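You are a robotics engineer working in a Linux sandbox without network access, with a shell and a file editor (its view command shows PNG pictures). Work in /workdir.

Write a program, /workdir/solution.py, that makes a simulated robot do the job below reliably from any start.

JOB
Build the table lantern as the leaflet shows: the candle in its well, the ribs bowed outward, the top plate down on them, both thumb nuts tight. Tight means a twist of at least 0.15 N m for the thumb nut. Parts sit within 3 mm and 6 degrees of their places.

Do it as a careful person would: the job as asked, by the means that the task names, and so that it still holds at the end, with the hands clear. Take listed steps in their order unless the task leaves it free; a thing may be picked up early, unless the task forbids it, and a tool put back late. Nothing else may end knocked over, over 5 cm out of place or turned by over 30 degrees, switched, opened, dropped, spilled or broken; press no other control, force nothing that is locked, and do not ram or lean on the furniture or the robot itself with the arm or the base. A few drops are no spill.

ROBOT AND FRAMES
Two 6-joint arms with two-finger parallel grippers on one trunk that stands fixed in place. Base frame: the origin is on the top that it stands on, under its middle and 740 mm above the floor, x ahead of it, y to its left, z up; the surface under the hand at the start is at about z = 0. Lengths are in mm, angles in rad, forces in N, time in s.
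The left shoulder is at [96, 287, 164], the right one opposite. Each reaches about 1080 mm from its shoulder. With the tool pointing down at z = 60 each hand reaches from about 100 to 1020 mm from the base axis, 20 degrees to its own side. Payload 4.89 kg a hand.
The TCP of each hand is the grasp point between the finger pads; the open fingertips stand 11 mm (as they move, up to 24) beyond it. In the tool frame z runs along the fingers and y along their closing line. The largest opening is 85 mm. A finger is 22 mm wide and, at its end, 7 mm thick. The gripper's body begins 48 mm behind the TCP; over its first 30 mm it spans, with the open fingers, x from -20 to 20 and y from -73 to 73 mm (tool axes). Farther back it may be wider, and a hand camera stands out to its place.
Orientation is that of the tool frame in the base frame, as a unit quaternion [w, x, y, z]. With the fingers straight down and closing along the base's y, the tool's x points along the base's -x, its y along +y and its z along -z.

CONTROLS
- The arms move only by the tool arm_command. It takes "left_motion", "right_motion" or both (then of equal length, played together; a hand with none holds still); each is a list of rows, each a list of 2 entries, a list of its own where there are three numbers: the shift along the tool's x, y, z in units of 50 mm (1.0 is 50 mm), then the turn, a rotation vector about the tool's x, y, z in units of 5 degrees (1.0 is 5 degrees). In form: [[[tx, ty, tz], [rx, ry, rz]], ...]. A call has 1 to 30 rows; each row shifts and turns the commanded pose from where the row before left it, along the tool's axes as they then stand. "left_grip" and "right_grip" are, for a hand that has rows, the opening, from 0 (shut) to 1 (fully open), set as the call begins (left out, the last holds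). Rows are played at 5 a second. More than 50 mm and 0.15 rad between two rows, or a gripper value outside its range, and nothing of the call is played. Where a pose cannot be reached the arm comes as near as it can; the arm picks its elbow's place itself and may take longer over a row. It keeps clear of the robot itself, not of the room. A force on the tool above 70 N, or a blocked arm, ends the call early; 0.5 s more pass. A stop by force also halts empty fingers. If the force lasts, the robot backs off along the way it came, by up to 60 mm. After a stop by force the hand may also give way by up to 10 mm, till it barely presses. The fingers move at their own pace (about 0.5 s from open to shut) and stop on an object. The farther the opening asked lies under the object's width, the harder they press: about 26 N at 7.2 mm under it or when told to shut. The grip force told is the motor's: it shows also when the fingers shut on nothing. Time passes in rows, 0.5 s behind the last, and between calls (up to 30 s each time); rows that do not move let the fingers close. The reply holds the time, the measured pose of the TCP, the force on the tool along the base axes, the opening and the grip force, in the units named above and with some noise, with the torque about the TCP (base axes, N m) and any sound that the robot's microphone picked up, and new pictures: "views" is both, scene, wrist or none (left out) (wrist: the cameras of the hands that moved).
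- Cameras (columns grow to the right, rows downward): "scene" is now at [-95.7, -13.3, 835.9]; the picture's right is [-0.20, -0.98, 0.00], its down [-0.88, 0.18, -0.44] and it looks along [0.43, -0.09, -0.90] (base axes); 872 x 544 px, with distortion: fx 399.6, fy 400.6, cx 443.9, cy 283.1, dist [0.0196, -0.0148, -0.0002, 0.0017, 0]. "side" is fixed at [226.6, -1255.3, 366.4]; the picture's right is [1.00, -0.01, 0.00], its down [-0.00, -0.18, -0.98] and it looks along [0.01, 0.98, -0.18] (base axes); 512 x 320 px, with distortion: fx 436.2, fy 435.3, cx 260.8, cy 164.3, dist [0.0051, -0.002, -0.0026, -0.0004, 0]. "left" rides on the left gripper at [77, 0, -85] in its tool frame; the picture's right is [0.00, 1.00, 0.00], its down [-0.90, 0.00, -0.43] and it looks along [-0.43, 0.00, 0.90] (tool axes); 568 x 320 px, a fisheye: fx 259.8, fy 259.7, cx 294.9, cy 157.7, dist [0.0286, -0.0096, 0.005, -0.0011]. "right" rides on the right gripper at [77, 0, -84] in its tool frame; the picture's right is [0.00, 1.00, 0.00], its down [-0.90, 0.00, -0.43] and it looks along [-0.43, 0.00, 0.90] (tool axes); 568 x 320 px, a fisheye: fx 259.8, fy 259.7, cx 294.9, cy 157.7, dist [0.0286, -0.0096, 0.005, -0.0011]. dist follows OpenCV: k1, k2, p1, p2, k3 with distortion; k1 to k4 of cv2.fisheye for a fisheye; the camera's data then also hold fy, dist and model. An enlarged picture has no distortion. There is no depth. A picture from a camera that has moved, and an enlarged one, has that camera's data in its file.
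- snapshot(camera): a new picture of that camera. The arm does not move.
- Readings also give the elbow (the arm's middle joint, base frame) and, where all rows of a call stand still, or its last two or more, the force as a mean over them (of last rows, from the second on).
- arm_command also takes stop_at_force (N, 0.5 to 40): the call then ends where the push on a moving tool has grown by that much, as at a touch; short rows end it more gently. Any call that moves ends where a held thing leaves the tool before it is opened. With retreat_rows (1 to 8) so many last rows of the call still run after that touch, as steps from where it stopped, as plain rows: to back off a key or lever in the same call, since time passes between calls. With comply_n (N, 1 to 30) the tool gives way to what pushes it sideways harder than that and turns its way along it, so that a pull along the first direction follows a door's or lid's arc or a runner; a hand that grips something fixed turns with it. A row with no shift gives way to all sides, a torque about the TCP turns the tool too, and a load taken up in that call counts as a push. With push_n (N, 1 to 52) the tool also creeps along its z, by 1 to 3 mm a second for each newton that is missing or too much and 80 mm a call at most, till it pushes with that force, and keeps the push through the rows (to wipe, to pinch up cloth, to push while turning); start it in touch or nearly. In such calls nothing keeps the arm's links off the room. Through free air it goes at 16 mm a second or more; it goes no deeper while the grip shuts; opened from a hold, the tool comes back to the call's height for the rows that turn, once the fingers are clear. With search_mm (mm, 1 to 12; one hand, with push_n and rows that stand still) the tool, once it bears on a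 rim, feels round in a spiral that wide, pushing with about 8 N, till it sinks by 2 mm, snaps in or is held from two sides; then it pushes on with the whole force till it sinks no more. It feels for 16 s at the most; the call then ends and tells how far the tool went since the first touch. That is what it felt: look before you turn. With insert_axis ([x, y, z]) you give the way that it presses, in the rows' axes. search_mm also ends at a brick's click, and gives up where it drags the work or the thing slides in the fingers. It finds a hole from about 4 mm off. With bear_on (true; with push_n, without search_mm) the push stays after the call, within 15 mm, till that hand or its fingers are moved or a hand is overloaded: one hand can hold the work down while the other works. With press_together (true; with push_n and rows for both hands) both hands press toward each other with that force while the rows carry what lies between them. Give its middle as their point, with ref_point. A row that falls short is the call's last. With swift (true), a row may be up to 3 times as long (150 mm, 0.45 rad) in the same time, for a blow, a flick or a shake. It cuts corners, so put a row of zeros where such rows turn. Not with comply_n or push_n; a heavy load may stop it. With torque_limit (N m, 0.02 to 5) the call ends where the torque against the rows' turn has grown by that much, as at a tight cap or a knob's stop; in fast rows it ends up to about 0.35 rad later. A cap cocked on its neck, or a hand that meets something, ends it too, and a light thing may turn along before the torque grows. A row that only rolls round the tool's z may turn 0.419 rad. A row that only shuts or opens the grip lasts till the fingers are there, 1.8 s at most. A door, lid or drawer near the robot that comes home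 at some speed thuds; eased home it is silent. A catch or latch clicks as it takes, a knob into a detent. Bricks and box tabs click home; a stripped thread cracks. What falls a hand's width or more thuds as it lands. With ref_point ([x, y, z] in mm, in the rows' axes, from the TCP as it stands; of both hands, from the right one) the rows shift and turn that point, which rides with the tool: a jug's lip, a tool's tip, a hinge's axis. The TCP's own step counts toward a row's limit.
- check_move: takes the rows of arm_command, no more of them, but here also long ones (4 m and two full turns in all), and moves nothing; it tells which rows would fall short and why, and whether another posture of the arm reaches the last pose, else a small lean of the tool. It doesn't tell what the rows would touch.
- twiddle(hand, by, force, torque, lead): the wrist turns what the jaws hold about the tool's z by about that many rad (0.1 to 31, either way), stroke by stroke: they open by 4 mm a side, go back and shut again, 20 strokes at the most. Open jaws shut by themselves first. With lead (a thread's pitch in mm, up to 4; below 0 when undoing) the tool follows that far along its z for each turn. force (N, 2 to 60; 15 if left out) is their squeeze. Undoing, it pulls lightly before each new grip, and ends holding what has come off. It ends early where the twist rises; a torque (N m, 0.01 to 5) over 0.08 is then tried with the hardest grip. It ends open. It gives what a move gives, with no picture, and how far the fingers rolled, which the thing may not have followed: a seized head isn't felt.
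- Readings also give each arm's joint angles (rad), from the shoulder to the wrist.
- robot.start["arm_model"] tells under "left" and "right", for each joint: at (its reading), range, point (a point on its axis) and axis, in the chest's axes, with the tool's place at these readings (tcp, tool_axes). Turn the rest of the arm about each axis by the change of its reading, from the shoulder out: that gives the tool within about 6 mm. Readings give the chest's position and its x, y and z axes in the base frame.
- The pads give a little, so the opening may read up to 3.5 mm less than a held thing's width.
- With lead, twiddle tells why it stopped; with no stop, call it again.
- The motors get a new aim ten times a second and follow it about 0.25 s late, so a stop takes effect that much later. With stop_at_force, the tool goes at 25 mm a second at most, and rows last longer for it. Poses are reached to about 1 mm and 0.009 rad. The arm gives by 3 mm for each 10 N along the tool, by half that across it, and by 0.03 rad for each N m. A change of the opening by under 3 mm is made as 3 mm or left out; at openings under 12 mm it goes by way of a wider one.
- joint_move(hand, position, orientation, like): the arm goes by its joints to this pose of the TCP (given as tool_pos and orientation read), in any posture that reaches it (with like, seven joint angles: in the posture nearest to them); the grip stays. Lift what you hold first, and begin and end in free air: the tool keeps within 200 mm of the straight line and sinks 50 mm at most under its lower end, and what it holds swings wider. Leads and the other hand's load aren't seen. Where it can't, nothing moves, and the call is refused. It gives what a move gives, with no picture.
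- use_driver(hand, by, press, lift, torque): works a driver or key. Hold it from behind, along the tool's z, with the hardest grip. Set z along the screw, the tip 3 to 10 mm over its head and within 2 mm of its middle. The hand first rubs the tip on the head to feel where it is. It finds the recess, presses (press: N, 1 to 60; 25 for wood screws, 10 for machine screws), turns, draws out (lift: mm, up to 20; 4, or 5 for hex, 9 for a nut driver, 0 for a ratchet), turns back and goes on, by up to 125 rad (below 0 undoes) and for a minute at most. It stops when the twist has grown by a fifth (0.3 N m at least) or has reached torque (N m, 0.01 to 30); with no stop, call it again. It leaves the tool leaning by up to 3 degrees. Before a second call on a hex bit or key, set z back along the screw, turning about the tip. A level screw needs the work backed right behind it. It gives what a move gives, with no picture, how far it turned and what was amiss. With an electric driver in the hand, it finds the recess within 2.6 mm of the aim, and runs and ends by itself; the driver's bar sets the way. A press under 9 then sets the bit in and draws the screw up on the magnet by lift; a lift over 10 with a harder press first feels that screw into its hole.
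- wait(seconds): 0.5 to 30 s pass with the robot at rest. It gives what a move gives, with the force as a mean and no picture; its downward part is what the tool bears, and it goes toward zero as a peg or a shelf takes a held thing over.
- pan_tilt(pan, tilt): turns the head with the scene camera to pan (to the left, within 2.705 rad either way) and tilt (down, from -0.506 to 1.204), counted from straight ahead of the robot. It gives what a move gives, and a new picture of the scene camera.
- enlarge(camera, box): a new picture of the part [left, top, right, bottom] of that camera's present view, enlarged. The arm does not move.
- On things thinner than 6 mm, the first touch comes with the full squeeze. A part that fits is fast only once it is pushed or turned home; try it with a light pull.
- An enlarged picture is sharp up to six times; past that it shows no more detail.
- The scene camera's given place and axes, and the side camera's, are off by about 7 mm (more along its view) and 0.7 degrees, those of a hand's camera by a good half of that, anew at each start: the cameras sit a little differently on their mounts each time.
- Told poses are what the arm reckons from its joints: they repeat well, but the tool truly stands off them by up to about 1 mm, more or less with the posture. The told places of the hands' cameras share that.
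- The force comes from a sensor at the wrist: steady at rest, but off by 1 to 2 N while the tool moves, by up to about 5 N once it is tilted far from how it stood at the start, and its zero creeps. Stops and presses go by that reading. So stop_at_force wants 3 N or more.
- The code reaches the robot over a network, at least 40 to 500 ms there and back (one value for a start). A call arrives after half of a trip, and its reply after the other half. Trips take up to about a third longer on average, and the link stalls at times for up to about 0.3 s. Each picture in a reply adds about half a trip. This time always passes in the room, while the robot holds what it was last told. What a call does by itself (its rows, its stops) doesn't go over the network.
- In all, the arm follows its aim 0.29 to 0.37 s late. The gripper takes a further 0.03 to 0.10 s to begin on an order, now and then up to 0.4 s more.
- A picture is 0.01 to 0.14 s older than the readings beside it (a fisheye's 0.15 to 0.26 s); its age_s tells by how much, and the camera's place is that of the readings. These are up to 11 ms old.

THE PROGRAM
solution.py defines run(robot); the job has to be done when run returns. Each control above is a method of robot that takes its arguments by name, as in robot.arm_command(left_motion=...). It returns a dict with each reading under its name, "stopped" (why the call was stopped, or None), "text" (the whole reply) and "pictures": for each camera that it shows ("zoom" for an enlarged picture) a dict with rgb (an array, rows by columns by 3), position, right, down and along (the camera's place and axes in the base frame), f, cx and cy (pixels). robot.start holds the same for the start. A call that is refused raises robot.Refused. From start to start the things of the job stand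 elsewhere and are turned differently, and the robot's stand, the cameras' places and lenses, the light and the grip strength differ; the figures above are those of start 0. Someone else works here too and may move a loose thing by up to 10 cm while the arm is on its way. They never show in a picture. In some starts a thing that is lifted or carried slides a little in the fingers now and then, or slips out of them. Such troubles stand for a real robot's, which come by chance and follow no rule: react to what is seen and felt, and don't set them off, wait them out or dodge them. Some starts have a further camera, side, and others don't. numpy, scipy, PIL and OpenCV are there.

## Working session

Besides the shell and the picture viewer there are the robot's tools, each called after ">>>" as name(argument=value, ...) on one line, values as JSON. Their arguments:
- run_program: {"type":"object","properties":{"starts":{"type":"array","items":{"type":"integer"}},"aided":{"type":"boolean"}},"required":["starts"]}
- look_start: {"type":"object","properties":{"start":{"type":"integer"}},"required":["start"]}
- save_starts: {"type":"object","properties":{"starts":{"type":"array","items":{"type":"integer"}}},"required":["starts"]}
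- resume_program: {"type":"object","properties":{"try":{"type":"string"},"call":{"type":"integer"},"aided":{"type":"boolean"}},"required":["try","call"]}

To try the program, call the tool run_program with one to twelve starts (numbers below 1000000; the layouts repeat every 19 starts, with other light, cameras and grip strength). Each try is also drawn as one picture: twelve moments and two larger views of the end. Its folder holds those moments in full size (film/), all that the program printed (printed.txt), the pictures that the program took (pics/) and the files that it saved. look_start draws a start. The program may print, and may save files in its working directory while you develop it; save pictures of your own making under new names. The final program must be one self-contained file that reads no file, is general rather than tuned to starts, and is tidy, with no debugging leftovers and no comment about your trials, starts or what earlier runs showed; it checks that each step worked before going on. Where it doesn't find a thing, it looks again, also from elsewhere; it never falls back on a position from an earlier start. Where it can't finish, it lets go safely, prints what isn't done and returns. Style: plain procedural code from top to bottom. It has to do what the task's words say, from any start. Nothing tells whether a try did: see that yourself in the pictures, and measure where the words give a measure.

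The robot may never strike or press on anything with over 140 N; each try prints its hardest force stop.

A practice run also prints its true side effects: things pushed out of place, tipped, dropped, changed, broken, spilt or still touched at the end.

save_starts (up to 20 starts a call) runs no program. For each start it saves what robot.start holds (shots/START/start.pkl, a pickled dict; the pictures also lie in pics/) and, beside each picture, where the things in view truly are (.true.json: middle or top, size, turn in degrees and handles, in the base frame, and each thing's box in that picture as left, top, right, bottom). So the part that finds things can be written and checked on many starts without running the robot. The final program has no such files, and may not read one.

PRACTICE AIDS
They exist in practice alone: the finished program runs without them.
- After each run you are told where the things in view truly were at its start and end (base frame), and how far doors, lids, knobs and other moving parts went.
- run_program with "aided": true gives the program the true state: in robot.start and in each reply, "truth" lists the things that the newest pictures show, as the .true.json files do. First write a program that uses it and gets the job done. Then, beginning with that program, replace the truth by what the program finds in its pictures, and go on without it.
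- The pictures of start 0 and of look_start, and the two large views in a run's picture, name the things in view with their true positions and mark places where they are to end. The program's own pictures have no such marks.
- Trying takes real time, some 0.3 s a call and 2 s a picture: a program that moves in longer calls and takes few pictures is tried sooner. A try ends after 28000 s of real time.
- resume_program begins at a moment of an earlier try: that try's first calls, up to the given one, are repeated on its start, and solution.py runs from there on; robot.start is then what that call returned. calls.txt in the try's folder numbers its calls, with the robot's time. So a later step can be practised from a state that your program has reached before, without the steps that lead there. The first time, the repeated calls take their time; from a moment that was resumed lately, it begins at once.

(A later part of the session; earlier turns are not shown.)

```bash
cd /workdir; wc -l src/*.py; ls dev runs | head -100; cat src/p1_arm.py
```

```text
  426 src/p1_arm.py
  109 src/p2_parts.py
  309 src/p3_see.py
  250 src/p4_look.py
  307 src/p5_do.py
 1401 total
dev:
build.sh
debug.py
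e1.py
e2.py
e3.py
e4.py
e5.py
e6.py
e7.py
e8.py
e9.py
fake.py
fit0.py
fits.py
geo1.py
geo2.py
geo3.py
lg.sh
lib0.py
mkstate.py
mont.py
off.py
rect.py
state.py
t1.py
t2.py
t_maps.py
t_wp.py
x1.py
x2.py
x3.py
x4.py
x5.py
x6.py

runs:
002_start0
003_start0
004_start0
005_start0
006_start0
007_start0
008_start0
008_start1
008_start11
008_start12
008_start19
008_start20
008_start22
008_start3
008_start5
008_start7
008_start8
008_start9
009_start0
010_start1
010_start10
010_start12
010_start13
010_start14
010_start17
010_start18
010_start2
010_start4
010_start6
011_start12
011_start14
012_start0
013_start0
014_start0
015_start0
016_start0
017_start0
018_start0
019_start0
020_start0
021_start0
022_start0
023_start0
024_start0
025_start0
026_start0
027_start0
028_start0
029_start0
030_start0
031_start0
032_start0
033_start101
033_start102
033_start103
033_start104
033_start105
033_start106
033_start107
033_start108
033_start109
033_start110
033_start111
"""Builds the table lantern: candle, six ribs, top plate, two thumb nuts.

Lengths are in mm and angles in rad. A pose is a 4 x 4 matrix in the base frame.
"""
import cv2
import numpy as np
from scipy.spatial.distance import cdist
from scipy.spatial.transform import Rotation

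HANDS = ('left', 'right')
OTHER = {'left': 'right', 'right': 'left'}
DOWN = np.diag([-1.0, 1.0, -1.0, 1.0])
STILL = [[[0, 0, 0], [0, 0, 0]]]

readings = {}   # the robot's newest readings
arms = {}       # per hand: the arm's shape, commanded pose, opening, camera and load
things = {}     # per part: its kind and its pose, as last seen
room = {}       # the walls and whatever else stays put
dice = np.random.default_rng(0)


class Trouble(Exception):
    """A step did not go as it should."""


# ---------------------------------------------------------------- poses

def shift(x=0.0, y=0.0, z=0.0):
    pose = np.eye(4)
    pose[:3, 3] = x, y, z
    return pose


def turn(x=0.0, y=0.0, z=0.0):
    pose = np.eye(4)
    pose[:3, :3] = Rotation.from_rotvec([x, y, z]).as_matrix()
    return pose


def above(pose, height):
    return shift(z=height) @ pose


def inverse(pose):
    return np.linalg.inv(pose)


def apply(pose, points):
    return np.asarray(points) @ pose[:3, :3].T + pose[:3, 3]


def unit(vectors):
    return vectors / (np.linalg.norm(vectors, axis=-1, keepdims=True) + 1e-12)


def rotvec(pose):
    return Rotation.from_matrix(pose[..., :3, :3]).as_rotvec()


def yaw_of(pose):
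    return np.arctan2(pose[1, 0], pose[0, 0])


def apart(a, b):
    """Distance and angle between two poses."""
    return np.linalg.norm(a[:3, 3] - b[:3, 3]), np.linalg.norm(rotvec(inverse(a) @ b))


def straight(a, b, step):
    """Poses from a (left out) to b along a line, at most step apart."""
    distance, angle = apart(a, b)
    count = max(1, int(np.ceil(max(distance / step, angle / min(0.14, step / 150)))))
    spin, way = rotvec(inverse(a) @ b), b[:3, 3] - a[:3, 3]
    return [shift(*way * k / count) @ a @ turn(*spin * k / count) for k in range(1, count + 1)]


# ---------------------------------------------------------------- the arms' shape

def arm_shape(start, hand):
    """Link lengths and joint ranges, from the robot's own model."""
    model = start['arm_model'][hand]
    points, axes = np.array(model['point']), np.array(model['axis'])
    in_plane = points - np.outer((points - points[0]) @ axes[1], axes[1])
    return dict(foot=points[0] + start['chest position'], side=np.sign(axes[0][2]),
                upper=np.linalg.norm(in_plane[3] - in_plane[1]),
                fore=np.linalg.norm(in_plane[4] - in_plane[3]),
                offset=(points[5] - points[0]) @ axes[1],
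                wrist=abs((points[6] - points[5]) @ axes[5]),
                tool=abs((model['tcp'] - points[5]) @ axes[6]),
                range=np.delete(np.array(model['range']), 2, 0))


def joints_for(hand, poses):
    """The six joint angles for each pose; NaN where it is out of reach."""
    arm = arms[hand]
    poses = np.reshape(poses, (-1, 4, 4))
    x, z = poses[:, :3, 0], poses[:, :3, 2]
    wrist = poses[:, :3, 3] - arm['tool'] * z - arm['foot']
    with np.errstate(invalid='ignore'):
        heading = np.arctan2(wrist[:, 1], wrist[:, 0]) - np.arcsin(arm['offset'] / np.hypot(*wrist[:, :2].T))
        ahead = np.c_[np.cos(heading), np.sin(heading), 0 * heading]
        across = np.cross([0, 0, 1.0], ahead)
        link = unit(np.cross(z, across))
        reach = wrist - arm['wrist'] * link
        out, up = (reach * ahead).sum(1), reach[:, 2]
        elbow = np.arccos((out**2 + up**2 - arm['upper']**2 - arm['fore']**2) / (2 * arm['upper'] * arm['fore']))
    lean = np.arctan2(out, up) - np.arctan2(arm['fore'] * np.sin(elbow), arm['upper'] + arm['fore'] * np.cos(elbow))
    pitch = lean + elbow + np.arctan2(link[:, 2], (link * ahead).sum(1))
    swing = np.arccos(arm['side'] * (z * across).sum(1))
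    roll = np.arctan2(-(x * np.cross(z, link)).sum(1), -(x * link).sum(1))
    return np.c_[arm['side'] * heading, lean, elbow, pitch, swing, arm['side'] * roll]


def posture(hand, joints):
    """The tool's poses and the arm's links (end, end, radius) at these joint angles."""
    arm = arms[hand]
    heading, lean, elbow, pitch, swing, roll = np.reshape(joints, (-1, 6)).T[..., None]
    side, up = arm['side'], np.array([0, 0, 1.0])
    ahead = np.hstack([np.cos(heading), side * np.sin(heading), 0 * heading])
    inward = side * np.cross(up, ahead)
    foot = arm['foot'] + 0 * ahead
    bend = foot + arm['upper'] * (np.sin(lean) * ahead + np.cos(lean) * up)
    end = bend + arm['fore'] * (np.sin(lean + elbow) * ahead + np.cos(lean + elbow) * up)
    link = np.cos(lean + elbow - pitch) * ahead - np.sin(lean + elbow - pitch) * up
    z = np.cos(swing) * inward + side * np.sin(swing) * np.cross(inward, link)
    x = -np.cos(roll) * link - side * np.sin(roll) * np.cross(z, link)
    knuckle = end + abs(arm['offset']) * inward
    wrist = knuckle + arm['wrist'] * link
    poses = np.tile(np.eye(4), (len(z), 1, 1))
    poses[:, :3] = np.stack([x, np.cross(z, x), z, wrist + arm['tool'] * z], axis=2)
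    links = [(foot - 130 * up, foot + 15 * up, 76), (foot, foot + 160 * inward, 68),
             (foot + 138 * inward, bend + 138 * inward, 60), (bend + 160 * inward, bend, 66),
             (bend + 7 * inward, end + 7 * inward, 52), (end - 20 * inward, knuckle, 48),
             (knuckle - 30 * link, wrist, 48), (wrist - 30 * z, wrist + (arm['tool'] - 165) * z, 44)]
    return poses, links


def finger_tip(width):
    """How far the fingertips stand beyond the TCP at this opening."""
    return np.sqrt(57.5**2 - (width / 2 - 5.7)**2) - 33.0


def hand_boxes(width):
    """The fingers (8), knuckles (6), body and camera (4) as boxes (low corner, high corner) in the tool frame."""
    face, tip = width / 2, finger_tip(width)
    knee = tip - 44.5
    finger = np.array([[[-11, face, knee + 5], [11, face + 7, tip]],
                       [[-7.5, face, knee], [7.5, face + 13.5, tip - 6]],
                       [[-14.5, face, knee - 13], [14.5, face + 20, knee + 4]],
                       [[-14, face, knee - 13], [14, face + 32, knee - 1]],
                       [[-14, 0, knee - 28], [14, face / 2 + 52, knee - 13]],
                       [[-14, 0, -95], [14, face / 4 + 64, knee - 28]],
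                       [[-19.5, 0, -90], [19.5, max(face + 14, 20), knee - 8]]])
    mirrored = np.sort(finger * [1, -1, 1], axis=1)
    body = [[[-58, -18, -170], [38, 18, -77]], [[-29, -29, -170], [29, 29, -85]], [[-18, -41, -170], [18, 41, -85]],
            [[30, -20, -115], [100, 20, -76]]]
    return np.vstack([finger[:4], mirrored[:4], finger[4:], mirrored[4:], body])


# ---------------------------------------------------------------- keeping clear

def beads(a, b, radius, step):
    """Balls (x, y, z, radius) strung from a to b."""
    count = int(np.linalg.norm(np.subtract(b, a)) / step) + 2
    return np.c_[np.linspace(a, b, count), np.full(count, radius)]


def placed(pose, balls):
    return np.c_[apply(pose, balls[:, :3]), balls[:, 3]]


def arm_balls(hand, joints, width=85.0):
    """An arm with its hand and its load, as balls."""
    poses, links = posture(hand, joints)
    balls = [beads(a[0], b[0], radius + 15, 30) for a, b, radius in links]
    palm = [beads([0, -45, -65], [0, 45, -65], 42, 30), beads([0, 0, -110], [0, 0, -140], 58, 30), beads([0, 0, -95], [78, 0, -95], 40, 30),
            beads([0, -width / 2, 10], [0, -width / 2 - 15, -30], 24, 15),
            beads([0, width / 2, 10], [0, width / 2 + 15, -30], 24, 15)]
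    return np.vstack(balls + [placed(poses[0], np.vstack(palm))])


def obstacles(hand, skip=(), other_arm=True):
    """All that this hand's arm has to keep clear of, as balls."""
    balls = list(room['fixed'].values())
    balls += [placed(thing['pose'], BALLS[thing['kind']]) for name, thing in things.items()
              if name not in skip and name != arms[hand]['load']]
    other = OTHER[hand]
    if other_arm:
        balls.append(arm_balls(other, joints_for(other, arms[other]['aim']), arms[other]['width']))
    else:
        balls.append(beads(arms[other]['foot'] - [0, 0, 130], arms[other]['foot'] + [0, 0, 15], 90, 30))
    return np.vstack(balls)


def link_gap(a, b, points):
    """Distances from points (n or 1, m, 3) to the segments from a to b (n, 3)."""
    way, to = (b - a)[:, None], points - a[:, None]
    along = np.clip((to * way).sum(2) / (way * way).sum(2), 0, 1)
    return np.linalg.norm(to - along[..., None] * way, axis=2)


def clearance(hand, joints, balls, width, load=None):
    """For each posture, the room that the hand, its load (balls in the tool frame) and the arm have to spare."""
    joints = np.reshape(joints, (-1, 6))
    low, high = arms[hand]['range'].T
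    valid = ((joints > low + 0.05) & (joints < high - 0.05)).all(1) & (joints[:, 2] > 0.3) & (abs(joints[:, 4] - np.pi / 2) < 1.25)
    result = np.full(len(joints), -1000.0)
    if not valid.any():
        return result
    poses, links = posture(hand, joints[valid])
    boxes = hand_boxes(width)
    corners = np.array([[box[i, 0], box[j, 1], box[k, 2], 0] for box in boxes for i, j, k in np.ndindex(2, 2, 2)])
    outer = corners if load is None else np.vstack([corners, load])
    points = outer[:, :3] @ poses[:, :3, :3].transpose(0, 2, 1) + poses[:, None, :3, 3]
    gaps = [8 * (points[..., 2] - outer[:, 3] - room['floor']).min(1), (room['walls'] - points[..., :2]).min((1, 2)) - 15]
    for index, (a, b, radius) in enumerate(links):
        if index > 0:
            gaps.append((link_gap(a, b, balls[None, :, :3]) - balls[:, 3]).min(1) - radius - 5)
            gaps.append((room['walls'] - np.maximum(a, b)[:, :2]).min(1) - radius - 10)
            gaps.append(np.minimum(a, b)[:, 2] - radius - 10)
        if index < 5:
            gaps.append((link_gap(a, b, points) - outer[:, 3]).min(1) - radius - 15)
        if index < 3:
            gaps += [link_gap(a, b, np.stack([c, d], 1)).min(1) - radius - size - 10 for c, d, size in links[5:]]
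    gaps = np.min(gaps, axis=0)
    for index, pose in enumerate(poses):
        near = placed(inverse(pose), balls)
        near = near[np.linalg.norm(near[:, :3], axis=1) - near[:, 3] < 190]
        if len(near):
            outside = np.maximum(boxes[:, None, 0] - near[:, :3], near[:, :3] - boxes[:, None, 1])
            distance = np.linalg.norm(np.maximum(outside, 0), axis=2) + np.minimum(outside.max(2), 0)
            gaps[index] = min(gaps[index], (distance - near[:, 3]).min())
            if load is not None:
                distance = np.linalg.norm(load[:, None, :3] - near[:, :3], axis=2)
                gaps[index] = min(gaps[index], (distance - near[:, 3] - load[:, 3:]).min())
    result[valid] = gaps
    return result


def load_balls(hand):
    """What the hand carries, as balls in the tool frame, with room for it to slide down in the fingers."""
    name = arms[hand]['load']
    if name is None:
        return None
    balls = placed(arms[hand]['hold'], BALLS[things[name]['kind']][::2])
    return np.vstack([balls, balls[1::2] + [*arms[hand]['aim'][2, :3] * -25, 0]])


def sweep(hand, joints, step):
    """Postures along straight joint moves through these, the tool going at most step (or a row's turn) between them."""
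    postures = []
    for a, b in zip(joints, joints[1:]):
        fine = np.linspace(a, b, 60)
        poses = posture(hand, fine)[0]
        lengths = np.linalg.norm(np.diff(poses[:, :3, 3], axis=0), axis=1) / step
        angles = np.linalg.norm(rotvec(inverse(poses[:-1]) @ poses[1:]), axis=1) / 0.14
        gone = np.r_[0, np.cumsum(np.maximum(np.maximum(lengths, angles), abs(b - a).max() / 59 / 0.2) + 1e-9)]
        shares = np.interp(np.linspace(0, gone[-1], int(gone[-1]) + 2), gone, np.linspace(0, 1, 60))
        postures += [a + share * (b - a) for share in shares[1:]]
    return np.array(postures)


def find_route(hand, goal, balls, margin=12.0):
    """Postures that lead from where the arm is to the goal pose without touching anything, or None."""
    arm = arms[hand]
    width, load = arm['width'], load_balls(hand)
    ends = joints_for(hand, [arm['aim'], goal])
    spare = clearance(hand, ends, balls, width, load)
    if spare[1] < 0:
        return None
    needed = min(margin, spare.min() - 1)
    known = {}

    def free(a, b):
        key = (a.tobytes(), b.tobytes())
        if key not in known:
            postures = sweep(hand, [a, b], 15) if np.isfinite(a + b).all() else None
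            known[key] = postures is not None and all(
                clearance(hand, postures[k::4], balls, width, load).min(initial=needed) >= needed for k in (2, 0, 1, 3))
        return known[key]

    def raised(pose, height):
        return shift(z=max(0, height - pose[2, 3])) @ pose

    routes = [[ends[0], *joints_for(hand, [raised(arm['aim'], height), raised(goal, height)]), ends[1]]
              for height in (0, 120, 200, 260, 330, 400, 480)]
    for route in routes:
        if all(free(a, b) for a, b in zip(route, route[1:])):
            return route
    exits = [[route[k] for route in routes if free(ends[k - 1], route[k])] for k in (1, 2)]
    for attempt in range(300 if all(exits) else 0):
        first, last = (options[dice.integers(len(options))] for options in exits)
        via = first + dice.random() * (last - first) + dice.normal(size=6) * [0.5, 0.4, 0.5, 0, 0, 0.5]
        via[3] = via[1] + via[2] + (first + last)[1:4] @ [-0.5, -0.5, 0.5]
        if clearance(hand, via, balls, width, load)[0] >= needed and free(first, via) and free(via, last):
            return [ends[0], first, via, last, ends[1]]
    return find_route(hand, goal, balls, 3.0) if needed > 3 else None


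# ---------------------------------------------------------------- moving

def note(reply):
    readings.update({key: value for key, value in reply.items() if key != 'pictures'})
    return reply


def tool_pose(hand):
    w, x, y, z = readings[hand + '_orientation']
    pose = shift(*readings[hand + '_tool_pos'])
    pose[:3, :3] = Rotation.from_quat([x, y, z, w]).as_matrix()
    return pose


def follow(hand):
    """Corrects the commanded pose from the readings where the arm has ended up off it."""
    aim, told = arms[hand]['aim'], tool_pose(hand)
    distance, angle = apart(aim, told)
    if distance > 1.5:
        aim[:3, 3] = told[:3, 3]
    if angle > 0.012:
        aim[:3, :3] = told[:3, :3]


def play(robot, hand, poses, **options):
    """Leads the tool through the poses. Returns why it was stopped, or None."""
    arm = arms[hand]
    whole = np.array([arm['aim'], *poses])
    for first in range(0, len(poses), 30):
        chain = whole[first:first + 31]
        steps = inverse(chain[:-1]) @ chain[1:]
        rows = [[(step[:3, 3] / 50).tolist(), (np.degrees(rotvec(step)) / 5).tolist()] for step in steps]
        reply = note(robot.arm_command(**{hand + '_motion': rows}, **options))
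        arm['aim'] = chain[-1].copy()
        follow(hand)
        if arm['load'] and 'left the tool' in (reply['stopped'] or ''):
            raise Trouble(f'the {arm["load"]} has slipped out of the fingers')
        if reply['stopped']:
            return reply['stopped']
    return None


def slide(robot, hand, goal, step=40, **options):
    """Moves the tool to the goal in a straight line. Returns why it was stopped, or None."""
    return play(robot, hand, [*straight(arms[hand]['aim'], goal, step), goal], **options)


def wrist_roll(hand, poses):
    """Where the wrist's last joint stands at these poses, counted clockwise as seen from behind the tool."""
    return arms[hand]['side'] * joints_for(hand, poses)[:, 5]


def roll(robot, hand, to, step=0.4, **options):
    """Turns the tool about its own axis till the wrist's last joint stands there. Returns why it was stopped, or None."""
    angle = to - wrist_roll(hand, arms[hand]['aim'])[0]
    count = int(abs(angle) / step) + 1
    rows = [[[0, 0, 0], [0, 0, np.degrees(angle / count) / 5]]] * count
    reply = note(robot.arm_command(**{hand + '_motion': rows + STILL}, **options))
    arms[hand]['aim'] = arms[hand]['aim'] @ turn(z=angle)
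    follow(hand)
    return reply['stopped']


def set_fingers(robot, hand, width):
    note(robot.arm_command(**{hand + '_motion': STILL * 2, hand + '_grip': width / 85}))
    arms[hand]['width'] = max(readings[hand + '_width'], 0.0)
    follow(hand)


def travel(robot, hand, goal):
    """Takes the tool to the goal pose by a free way."""
    route = find_route(hand, goal, obstacles(hand))
    if route is None:
        raise Trouble(f'the {hand} arm has no free way')
    legs = [posture(hand, sweep(hand, [a, b], 45))[0] for a, b in zip(route, route[1:]) if abs(a - b).max() > 1e-6]
    stopped = play(robot, hand, [pose for leg in legs for pose in (*leg, leg[-1])])
    distance, angle = apart(tool_pose(hand), goal)
    if stopped or distance > 8 or angle > 0.03:
        raise Trouble(f'the {hand} arm did not get there: {stopped}')


def make_room(robot, hand, poses):
    """Parks the other arm, if it is where this one needs to be for these poses."""
    other = OTHER[hand]
    joints = joints_for(hand, [arms[hand]['aim'], *poses])
    needed = np.vstack([arm_balls(hand, posture) for posture in [*joints, *np.linspace(joints[0], joints[1], 5)[1:-1]]])

    def gap(joints):
        balls = arm_balls(other, joints)
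        return (cdist(balls[:, :3], needed[:, :3]) - balls[:, 3:] - needed[:, 3]).min()

    now = joints_for(other, arms[other]['aim'])[0]
    if gap(now) > 40:
        return
    parks = np.array([[heading, lean, elbow, lean + elbow, np.pi / 2, np.clip(now[5], -1.5, 1.5)]
                      for heading in np.arange(-2.0, 2.01, 0.2)
                      for lean, elbow in ((0.1, 1.3), (0.05, 0.8), (-0.25, 1.5), (-0.3, 0.9), (-0.6, 1.5), (0.4, 0.5))])
    balls = obstacles(other)
    parks = parks[clearance(other, parks, balls, arms[other]['width'], load_balls(other)) > 10]
    merits = np.array([min(gap(park), 90) - 15 * abs(park - now)[:3].sum() for park in parks])
    for index in np.argsort(-merits)[:6]:
        goal = posture(other, parks[index])[0][0]
        if gap(parks[index]) > gap(now) and find_route(other, goal, balls) is not None:
            return travel(robot, other, goal)


def go(robot, hand, goal, later=()):
    make_room(robot, hand, [goal, *later])
    travel(robot, hand, goal)


def rooms_at(hand, poses, rises, width, skip=(), load=None):
    """For each tool pose, the least clearance at these heights above it, given that the other arm can make way."""
    balls = obstacles(hand, skip, other_arm=False)
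    return np.min([clearance(hand, joints_for(hand, above(np.array(poses), rise)), balls, width, load) for rise in rises], axis=0)


def room_at(hand, pose, width, skip=(), load=None):
    return rooms_at(hand, [pose], [0], width, skip, load)[0]


def effort(hand, pose):
    """How far the arm's joints are from this pose."""
    joints = joints_for(hand, [arms[hand]['aim'], pose])
    return np.nan_to_num(abs(joints[1] - joints[0]) @ [2, 1, 1, 0, 1, 0.5], nan=100)
```

```bash
cd /workdir; cat src/p2_parts.py src/p3_see.py
```

```text
# ---------------------------------------------------------------- the parts, each in its own frame

ROD_RADIUS, ROD_TOP, SLOT_RADIUS, BASE_TOP, WELL_FLOOR = 53.0, 156.0, 48.0, 18.0, 6.0
RIB_HEIGHT, TENON, PLATE_TOP, PITCH = 120.0, 11.5, 144.0, 0.8


def polygon(radius, corners, z=0.0):
    angles = np.arange(corners) * 2 * np.pi / corners
    return np.c_[radius * np.cos(angles), radius * np.sin(angles), np.full(corners, z)]


def rib_line(across, heights):
    """Points of a rib's middle plane: across runs from -1 (hollow edge) to 1 (bowed edge); its foot is at z = 0."""
    bow = np.sin(np.pi * heights / RIB_HEIGHT)
    return np.c_[16 * bow + across * (14 - 3.5 * bow), 0 * heights, heights]


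def slab(radius, z, size, step=14, hole=0):
    """A hexagonal plate as balls of this size."""
    rings = [polygon(r, 6, z) for r in np.arange(radius - size * 0.8, hole, -step)]
    return np.vstack([beads(a, b, size, step)[1:] for ring in rings for a, b in zip(ring, np.roll(ring, 1, 0))])


def with_radius(points, radius):
    return np.c_[points, np.full(len(points), radius)]


def edge(a, b, face, behind, colour, step):
    """Rows of: a point on the edge, its direction, the normal of the face on its left, that of the face
    which has to be turned away for the edge to show, and the mix of colours in which the left side is brighter."""
    count = int(np.ceil(np.linalg.norm(b - a) / step))
    return [np.r_[a + (b - a) * (k + 0.5) / count, unit(b - a), face, behind, colour] for k in range(count)]


def outline(corners, face, colour, step):
    """The edges of a flat face, from its corners (anticlockwise; clockwise for a hole)."""
    return [row for a, b in zip(corners, np.roll(corners, -1, 0)) for row in edge(a, b, face, np.zeros(3), colour, step)]


def silhouette(rings, colour, step):
    """The edges that may bound a solid, from its cross-sections (anticlockwise, bottom to top)."""
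    rings = np.array([0 * rings[0] + rings[0].mean(0), *rings, 0 * rings[-1] + rings[-1].mean(0)])
    quads = np.stack([rings[:-1], np.roll(rings[:-1], -1, 1), np.roll(rings[1:], -1, 1), rings[1:]])
    faces = unit(np.cross(quads[2] - quads[0], quads[3] - quads[1]))
    beside = [np.roll(faces, 1, 0), np.roll(faces, -1, 1), np.roll(faces, -1, 0), np.roll(faces, 1, 1)]
    return [row for side, k, j in np.ndindex(quads.shape[:3]) if faces[k, j] @ beside[side][k, j] < 0.9999
            for row in edge(quads[side, k, j], quads[(side + 1) % 4, k, j], faces[k, j], beside[side][k, j], colour, step)]


def rectangle(length, width, z):
    return np.array([[-1, -1, 0], [1, -1, 0], [1, 1, 0], [-1, 1, 0]]) * [length / 2, width / 2, 0] + [0, 0, z]


def slot(index):
    """The pose, in the base's frame, of the rib that stands in this slot."""
    return turn(z=np.pi / 6 + index * np.pi / 3) @ shift(SLOT_RADIUS, 0, BASE_TOP)


def plate_edges(radius, z, hole, slot_length, slot_width):
    rows = outline(polygon(radius, 6, z), UP, WOOD, 4) + outline(polygon(hole, 6, z)[::-1], UP, WOOD, 5)
    for index in range(6):
        rows += outline(apply(slot(index), rectangle(slot_length, slot_width, z - BASE_TOP))[::-1], UP, WOOD, 4)
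    return rows


def rib_edges():
    heights = np.linspace(0, RIB_HEIGHT, 25)
    hollow, bowed, half = rib_line(-1, heights), rib_line(1, heights), np.array([0, 3, 0])
    rows = silhouette(np.stack([hollow - half, bowed - half, bowed + half, hollow + half], 1), DARK, 3)
    rows += 4 * [row for row in rows if abs(row[4]) > 0.9 and abs(row[2] - RIB_HEIGHT / 2) > 59]   # its ends count more
    for side in (-1, 1):
        corners = np.vstack([bowed, hollow[::-1]]) + side * half
        rows += outline(corners[::-side], [0, side, 0], TEAL, 5)
        for centre in rib_line(0, RIB_HEIGHT * np.linspace(0.26, 0.74, 5)):
            rows += outline(polygon(2.5, 8)[::side, [0, 2, 1]] + centre + side * half, [0, side, 0], TEAL, 5)
        bevel = np.array([[-5.5, 3, 122.5], [-3.75, 1.55, 125.5], [3.75, 1.55, 125.5], [5.5, 3, 122.5]]) * [side, side, 1]
        for a, b, step in zip(bevel, bevel[1:], (0.35, 1.5, 0.35)):
            rows += edge(a, b, [0, 0.9 * side, 0.44], np.zeros(3), -DARK, step)
    return rows


UP = np.array([0, 0, 1.0])
WOOD, TEAL, BRASS, FLAME, DARK, ANY = np.array([[0.7, 0.3, -0.6], [-1, 0.5, 0.5], [0.3, 0, -0.9], [0.5, 0, -0.8],
                                                [-0.5, -0.4, -0.4], [0, 0, 0]])
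EDGES = {
    'base': np.array(plate_edges(82, BASE_TOP, 23.2, 16.4, 6.3)),
    'top': np.array(plate_edges(76, 6, 26.06, 11.9, 6.8)
                    + [row for x in (-ROD_RADIUS, ROD_RADIUS) for row in outline(polygon(2.85, 12, 6)[::-1] + [x, 0, 0], UP, WOOD, 3)]),
    'rods': np.array([row for x in (-ROD_RADIUS, ROD_RADIUS)
                      for row in silhouette([polygon(2.5, 12, z) + [x, 0, 0] for z in (30, ROD_TOP - 3)], ANY, 5)]),
    'rib': np.array(rib_edges()),
    'candle': np.array(silhouette([polygon(radius, 48, z) for radius, z in ((19, 0), (19, 47.8), (17.8, 49.3))], ANY, 3)
                       + outline(polygon(15, 36, 49.3)[::-1], UP, ANY, 3)
                       + silhouette([polygon(radius, 24, z) for radius, z in ((1.6, 45.8), (4.65, 53.3), (3.4, 60.6), (0.75, 68.5))], FLAME, 1.5)),
    'nut': np.array(silhouette([polygon(13, 12, 6), polygon(13, 12, 15)], BRASS, 1.5)
                    + outline(polygon(2.8, 24, 15)[::-1], UP, -DARK, 1)),
}
BALLS = {
    'base': np.vstack([slab(82, 9, 9)] + [beads([x, 0, 20], [x, 0, ROD_TOP - 2], 2.5, 4) for x in (-ROD_RADIUS, ROD_RADIUS)]),
    'top': np.vstack([slab(76, 3, 3)] + [beads([0, -33, z], [0, 33, z], 3, 6) for z in (12, 24, 36, 45)]),
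    'rib': np.vstack([with_radius(rib_line(across, np.linspace(2, RIB_HEIGHT - 2, 22)), 3) for across in (-0.78, 0, 0.78)]
                     + [beads([-5, 0, 3 - TENON], [5, 0, 3 - TENON], 3, 5), beads([-3, 0, RIB_HEIGHT + 2], [3, 0, RIB_HEIGHT + 2], 3, 5)]),
    'candle': np.vstack([with_radius(polygon(13, 10, z), 6) for z in (6, 18, 31, 43)] + [beads([0, 0, 53], [0, 0, 64], 3.5, 5)]),
    'nut': np.vstack([with_radius(polygon(8, 10, 10), 5), [[0, 0, 6, 6]]]),
    'rack': np.vstack([beads([-16, y, -9], [32, y, -9], 9, 13) for y in (-24, -12, 0, 12, 24)]),
}
SCREENS = dict(BALLS, top=np.vstack([BALLS['top'], slab(76, 3, 4.5, 7, 26)]))


# ---------------------------------------------------------------- pictures

def camera_pose(picture):
    pose = shift(*picture['position'])
    pose[:3, :3] = Rotation.from_matrix(np.c_[picture['right'], picture['down'], picture['along']]).as_matrix()
    return pose


def present_view(hand):
    """The hand camera as it stands now, without a picture."""
    tool = tool_pose(hand)
    bodies = [arm_balls(side, joints_for(side, arms[side]['aim']), arms[side]['width']) for side in HANDS]
    bodies = np.vstack(bodies + [room['fixed']['mast']])
    bodies = bodies[np.linalg.norm(bodies[:, :3] - (tool @ arms[hand]['mount'])[:3, 3], axis=1) > bodies[:, 3] + 150]
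    return dict(arms[hand]['lens'], hand=hand, tool=tool, width=arms[hand]['width'], bodies=bodies)


def as_view(picture, hand):
    """A hand camera's picture. Its axes tell the tool's orientation more finely than the readings do."""
    view = dict(present_view(hand), model=None, fy=picture['f'])
    view.update(picture)
    view['tool'][:3, :3] = camera_pose(picture)[:3, :3] @ arms[hand]['told mount'][:3, :3].T
    return view


def snapshot(robot, hand):
    return as_view(robot.snapshot(camera=hand)['pictures'][hand], hand)


def close_up(robot, hand, points):
    """An enlarged picture of these points, or None if they are out of sight."""
    view = present_view(hand)
    pixels = project(view, points)
    pixels = pixels[in_picture(view, pixels)]
    if len(pixels) < len(points) / 4:
        return None
    middle = (pixels.min(0) + pixels.max(0)) / 2
    half = max(np.ptp(pixels, axis=0).max() / 2 + 14, 40)
    box = np.clip([middle - half, middle + half], 0, view['rgb'].shape[1::-1]).astype(int)
    return as_view(robot.enlarge(camera=hand, box=box.ravel().tolist())['pictures']['zoom'], hand)


def eye_of(view):
    return view['tool'] @ arms[view['hand']]['mount']


def project(view, points, eye=None):
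    """Pixel positions of points; far outside the picture for those behind the camera."""
    local = apply(inverse(eye_of(view) if eye is None else eye), points)
    flat = local[..., :2] / np.maximum(local[..., 2:], 1e-3)
    if view.get('model') == 'fisheye':
        radius = np.linalg.norm(flat, axis=-1, keepdims=True) + 1e-9
        angle = np.arctan(radius)
        flat = flat / radius * angle * np.polyval([*view['dist'][::-1], 1], angle**2)
        flat[angle[..., 0] > 1.03] = 1e3
    return flat * [view['f'], view.get('fy', view['f'])] + [view['cx'], view['cy']]


def in_picture(view, pixels, margin=2):
    return ((pixels > margin) & (pixels < np.array(view['rgb'].shape[1::-1]) - 1 - margin)).all(-1)


def hidden(view, points, balls, margin, own_boxes=14):
    """Which points lie behind the balls, or behind the first so many of the hand's own boxes."""
    eye = eye_of(view)[:3, 3]
    length = np.linalg.norm(points - eye, axis=1)
    along = unit(points - eye) @ (balls[:, :3] - eye).T
    miss = ((balls[:, :3] - eye)**2).sum(1) - along**2
    covered = ((miss < (balls[:, 3] + margin)**2) & (along > 0) & (along < length[:, None] - balls[:, 3])).any(1)
    local = inverse(view['tool'])
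    origin = apply(local, eye)
    way = apply(local, points) - origin + 1e-9
    boxes = hand_boxes(view['width'])[:own_boxes] + [[-margin] * 3, [margin] * 3]
    crossings = (boxes[:, :, None] - origin) / way
    enter, leave = crossings.min(1).max(2), crossings.max(1).min(2)
    return covered | ((enter < leave) & (enter < 1) & (leave > 0)).any(0)


def sample(image, pixels):
    pixels = np.clip(pixels, -10, 3000).astype(np.float32)
    return cv2.remap(image, pixels[..., 0], pixels[..., 1], cv2.INTER_LINEAR, borderMode=cv2.BORDER_REPLICATE)


def table_colour(view):
    """The colour that the bare table has in this picture: of the large surfaces it is the least warm."""
    grid = ground((40, 560, -560, 560), 10, 0).reshape(-1, 3)
    pixels = project(view, grid)
    colours = sample(view['rgb'], pixels[None])[0].astype(np.float32)
    colours = colours[in_picture(view, pixels) & (colours.min(1) > 60) & (np.ptp(colours, axis=1) < 0.3 * colours.max(1))]
    if len(colours) < 20:
        return np.full(3, 140, np.float32)
    order = np.argsort(colours[:, 0] / colours[:, 2])
    return np.median(colours[order[len(order) // 8:len(order) * 5 // 8]], axis=0)


def ramp(values, low, high):
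    return np.clip((values - low) / (high - low), 0, 1)


def colour_class(view, name):
    """How well each pixel fits the colour of this name, from 0 to 1."""
    if 'tones' not in view:
        rgb = cv2.GaussianBlur(view['rgb'].astype(np.float32), (0, 0), 0.6) / table_colour(view)
        red, green, blue = rgb.transpose(2, 0, 1)
        view['tones'] = (rgb.max(2), (red - blue) / (red + blue + 0.05), (green - red) / (green + red + 0.05))
    light, warm, teal = view['tones']
    return {
        'table': lambda: cv2.erode(ramp(abs(warm), 0.07, 0.04) * ramp(light, 0.3, 0.4) * ramp(light, 1.35, 1.2)
                                   * ramp(cv2.morphologyEx(light, cv2.MORPH_GRADIENT, np.ones((3, 3))), 0.14, 0.08), np.ones((5, 5))),
        'wood': lambda: ramp(warm, 0.12, 0.2) * ramp(light, 0.6, 0.85),
        'brass': lambda: ramp(warm, 0.3, 0.45) * ramp(light, 0.2, 0.35),
        'wax': lambda: ramp(warm, 0.05, 0.09) * ramp(warm, 0.32, 0.24) * ramp(light, 0.6, 0.9),
        'teal': lambda: ramp(teal, 0.08, 0.2),
        'rib': lambda: np.maximum(ramp(teal, 0.08, 0.2), ramp(light, 0.55, 0.38)),
    }[name]()


def ground(area, cell, z):
    """A level grid over area = (x low, x high, y low, y high); rows run along x."""
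    x, y = np.meshgrid(np.arange(area[0], area[1], cell), np.arange(area[2], area[3], cell), indexing='ij')
    return np.dstack([x, y, np.full(x.shape, z)]).astype(float)


def from_above(views, name, area, cell, z):
    """Each view's colour class laid on the level z, and the weight that it deserves there."""
    fine, coarse = ground(area, cell, z), ground(np.add(area, [0, 12, 0, 12]), 12, z)
    index = ((fine[..., 1::-1] - coarse[0, 0, 1::-1]) / 12).astype(np.float32)
    leaflets = [balls[::2] + [0, 0, 0, 12] for key, balls in room['fixed'].items() if key.startswith('leaflet')]
    maps, weights = [], []
    for view in views:
        pixels = project(view, coarse)
        shown = in_picture(view, pixels)
        shown[shown] = ~hidden(view, coarse[shown], np.vstack([view['bodies'], *leaflets]), 3)
        steep = np.maximum(unit(eye_of(view)[:3, 3] - coarse)[..., 2], 0)
        layers = sample(np.dstack([pixels, shown, steep**3]).astype(np.float32), index)
        maps.append(sample(colour_class(view, name), layers[..., :2]))
        weights.append((layers[..., 2] > 0.9) * layers[..., 3])
    return np.array(maps), np.array(weights)


def consensus(views, name, area, cell, z):
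    """From -1 (all views say no) over 0 (unseen) to 1 (all views say yes)."""
    maps, weights = from_above(views, name, area, cell, z)
    return ((2 * maps - 1) * weights).sum(0) / (weights.sum(0) + 0.01)


# ---------------------------------------------------------------- measuring a part by its edges

def nudge(six):
    return shift(*six[:3]) @ turn(*six[3:])


def find_edges(view, eye, edges, pose, balls, reach):
    """Searches across the edges that should show. Returns their points (in the part's frame), the pixels where
    they were found, the direction across each, pixels per mm there, and whether the find is a clear one."""
    towards = unit(apply(inverse(pose), eye[:3, 3]) - edges[:, :3])
    edges = edges[((edges[:, 6:9] * towards).sum(1) > 0.03) & ((edges[:, 9:12] * towards).sum(1) <= 0.03)]
    points = apply(pose, edges[:, :3])
    shown = in_picture(view, project(view, points, eye), 4) & ~hidden(view, points, balls, 0.7, own_boxes=8)
    edges, points = edges[shown], points[shown]
    if len(edges) == 0:
        return None
    pixels = project(view, points, eye)
    along = unit(project(view, points + 0.1 * edges[:, 3:6] @ pose[:3, :3].T, eye) - pixels)
    outward = along[:, ::-1] * [-1, 1]
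    scale = view['f'] / np.linalg.norm(points - eye[:3, 3], axis=1)
    span = max(2.5, reach * np.median(scale))
    steps = np.arange(-span - 0.5, span + 1, 0.5)
    line = pixels[:, None] + steps[:, None] * outward[:, None]
    image = cv2.GaussianBlur(view['rgb'].astype(np.float32), (0, 0), 0.7 + 0.15 * np.median(scale))
    fall = -2 * np.gradient(np.mean([sample(image, line + k * along[:, None]) for k in (-2, 0, 2)], axis=0), axis=1)
    colour = edges[:, None, 12:]
    strength = np.where(colour.any(2), (fall * colour).sum(2), 0.6 * np.linalg.norm(fall, axis=2))
    peaks = (strength[:, 1:-1] >= strength[:, :-2]) & (strength[:, 1:-1] > strength[:, 2:])
    best = (peaks * np.sqrt(strength[:, 1:-1].clip(0)) * np.exp(-0.5 * (steps[1:-1] / span)**2)).argmax(1)
    before, at, after = (strength[np.arange(len(edges)), best + k] for k in range(3))
    offset = steps[best + 1] + 0.25 * np.clip((after - before) / (2 * at - before - after + 1e-6), -1, 1)
    clear = peaks[np.arange(len(edges)), best] & (at > 1.5)
    return edges[:, :3], pixels + offset[:, None] * outward, outward, scale, clear


def fit_edges(views, kind, guess, slack, reach, balls=np.zeros((0, 4)), pivot=np.eye(4), mount_slack=None):
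    """The pose near the guess at which the part's edges lie on those in the pictures, the share of its edges that do,
    and how far the camera's mount is off. The slacks say how far each may shift and turn, the part about the pivot."""
    slack = np.r_[slack, np.zeros(6) if mount_slack is None else mount_slack]
    free = np.flatnonzero(slack)
    change = np.zeros(12)

    def moved(change):
        return guess @ pivot @ nudge(change[:6]) @ inverse(pivot)

    def misses(change):
        pose, mount = moved(change), nudge(change[6:])
        return np.concatenate([((project(view, apply(pose, points), eye_of(view) @ mount) - pixels) * outward).sum(1) / scale
                               for view, (points, pixels, outward, scale, _) in finds])

    for window in (reach, reach, reach * 0.6, reach * 0.35, 0.9, 0.6):
        own = placed(moved(change), BALLS.get(kind, balls[:0])) - [0, 0, 0, 1.2]
        finds = [(view, find_edges(view, eye_of(view) @ nudge(change[6:]), EDGES[kind], moved(change), np.vstack([balls, own]), window))
                 for view in views]
        finds = [(view, found) for view, found in finds if found is not None]
        if not finds:
            return guess, 0.0, np.eye(4)
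        clear = np.concatenate([found[4] for _, found in finds])
        miss = misses(change)
        slopes = np.array([(misses(change + 1e-3 * slack[k] * np.eye(12)[k]) - miss) * 1e3 for k in free]).T
        step = np.zeros(len(free))
        for tolerance in window * np.array([1, 0.6, 0.4, 0.3, 0.2, 0.2]):
            weights = clear / (1 + ((miss + slopes @ step) / tolerance)**2)**2 / (0.3 + 0.2 * window)**2
            weighted = slopes.T * weights
            step = -np.linalg.solve(weighted @ slopes + np.eye(len(free)), weighted @ miss + change[free] / slack[free])
        change[free] += step * slack[free]
    scales = np.concatenate([found[3] for _, found in finds])
    share = (clear & (abs(misses(change)) < np.maximum(0.3, 0.6 / scales))).sum() / max(len(clear), 40)
    return moved(change), share, nudge(change[6:])


# ---------------------------------------------------------------- finding parts on the table

TABLE = (-40, 800, -660, 800)


def patch(inside, size, cell=2.0):
    """The points of a square of this half size for which inside(x, y) holds."""
    points = ground((-size, size + 1, -size, size + 1), cell, 0).reshape(-1, 3)
    return points[inside(points[:, 0], points[:, 1])]


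def hexagon_radius(x, y):
    return np.max([abs(x * np.cos(a) + y * np.sin(a)) for a in np.radians([30, 90, 150])], axis=0) / np.cos(np.pi / 6)


def ring(low, high, radius=np.hypot):
    return patch(lambda x, y: (radius(x, y) >= low) & (radius(x, y) <= high), high)


def rib_slice(z, low, high):
    (hollow, _, _), (bowed, _, _) = rib_line(np.array([-1, 1]), np.array([z, z]) - BASE_TOP)
    return patch(lambda x, y: (np.maximum(abs(y), 2 + np.maximum(hollow - x, x - bowed)) >= low)
                 & (np.maximum(abs(y), 2 + np.maximum(hollow - x, x - bowed)) <= high), 50, 1.0)


# Per kind: the turns to try, and terms of colour class, level, points and weight.
PATTERNS = {
    'base': (np.radians(np.arange(0, 60, 5)), [('wood', 18, ring(60, 80, hexagon_radius), 0.4), ('wood', 18, ring(0, 40), 0.2),
                                               ('wood', 18, ring(84, 96, hexagon_radius), -0.4)]),
    'top': (np.radians(np.arange(0, 60, 5)), [('wood', 6, ring(56, 74, hexagon_radius), 0.4), ('wood', 6, ring(0, 18), -0.2),
                                              ('wood', 6, ring(78, 90, hexagon_radius), -0.4)]),
    'nut': ([0], [('brass', 12, ring(4, 11), 0.5), ('brass', 12, ring(19, 26), -0.3), ('brass', 12, ring(15, 19), -0.2)]),
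    'candle': ([0], [('wax', 47, ring(8, 18), 0.4), ('wax', 47, ring(24, 40), -0.45), ('wood', 55, ring(0, 3), 0.15)]),
    'rib': (np.radians(np.arange(0, 360, 10)),
            [term for z in (78, 108, 134) for term in (('rib', z, rib_slice(z, 0, 2), 0.13), ('rib', z, rib_slice(z, 8, 16), -0.13),
                                                       ('teal', z, rib_slice(z, 0, 2), 0.05))]),
}


def best_matches(maps, terms, yaws, area, cell, count, spacing):
    """The best places and turns for a pattern, as (score, pose), at least spacing apart."""
    scores = []
    for yaw in yaws:
        score = 0
        for name, z, points, weight in terms:
            cells = np.round(apply(turn(z=yaw), points)[:, :2] / cell).astype(int)
            size = abs(cells).max()
            kernel = np.zeros((2 * size + 1, 2 * size + 1), np.float32)
            np.add.at(kernel, tuple((cells + size).T), weight / len(cells))
            score = score + cv2.filter2D(maps[name, z], -1, kernel, borderType=cv2.BORDER_CONSTANT)
        scores.append(score)
    best, turns = np.max(scores, axis=0), np.argmax(scores, axis=0)
    grid = ground(area, cell, 0)
    matches = []
    for _ in range(count):
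        where = np.unravel_index(best.argmax(), best.shape)
        matches.append((best[where], shift(*grid[where]) @ turn(z=yaws[turns[where]])))
        best[np.linalg.norm(grid - grid[where], axis=2) < spacing] = -1
    return matches


def spot(views, kind, count, area=None):
    """Where parts of this kind most likely stand: (score, pose), the best first."""
    yaws, terms = PATTERNS[kind]
    area = area or (TABLE[0], room['walls'][0], TABLE[2], room['walls'][1])
    maps = {(name, z): consensus(views, name, area, 2.5, z) for name, z, _, _ in terms}
    matches = best_matches(maps, terms, yaws, area, 2.5, count, 80 if kind in ('base', 'top') else 28)
    return [(score, shift(z=BASE_TOP * (kind == 'rib')) @ pose) for score, pose in matches]


def map_room(views):
    """Takes the walls to stand where the table is last seen, and finds the leaflets that lean in front of them."""
    room['fixed'] = {key: balls for key, balls in room['fixed'].items() if not key.startswith('leaflet')}
    maps, weights = from_above(views, 'table', TABLE, 4, 0)
    bare = (maps * (weights > 0.05)).max(0).astype(np.float32)
    grid = ground(TABLE, 4, 0)
    for axis in (0, 1):
        lines = np.flatnonzero((bare > 0.5).sum(1 - axis) > 50)
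        room['walls'][axis] = max(room['walls'][axis], np.moveaxis(grid, axis, 0)[lines.max(initial=0), 0, axis])
    terms = [('table', 0, patch(lambda x, y: (x > 0) & (x < 90) & (abs(y) < 214), 214, 4), -0.5),
             ('table', 0, patch(lambda x, y: (x < 0) & (x > -25) & (abs(y) < 214), 214, 4), 0.35),
             ('table', 0, patch(lambda x, y: (x > 0) & (x < 30) & (abs(y) > 214), 240, 4), 0.15)]
    seen = (weights.max(0) > 0.05) & (grid[..., :2] < room['walls'] - 10).all(2)
    matches = best_matches({('table', 0): (2 * bare - 1) * seen}, terms, np.radians(np.arange(-30, 31, 2)), TABLE, 4, 3, 380)
    for index, (score, pose) in enumerate(matches):
        if score > 0.55:
            sheet = [beads([18, y, 8], [160, y, 256], 14, 20) for y in np.linspace(-202, 202, 22)]
            sides = [beads([x, y, 8], [160, y, 256], 14, 20) for y in (-202, 202) for x in (80, 140, 200)]
            room['fixed'][f'leaflet {index}'] = placed(pose, np.vstack(sheet + sides))
    return matches
```

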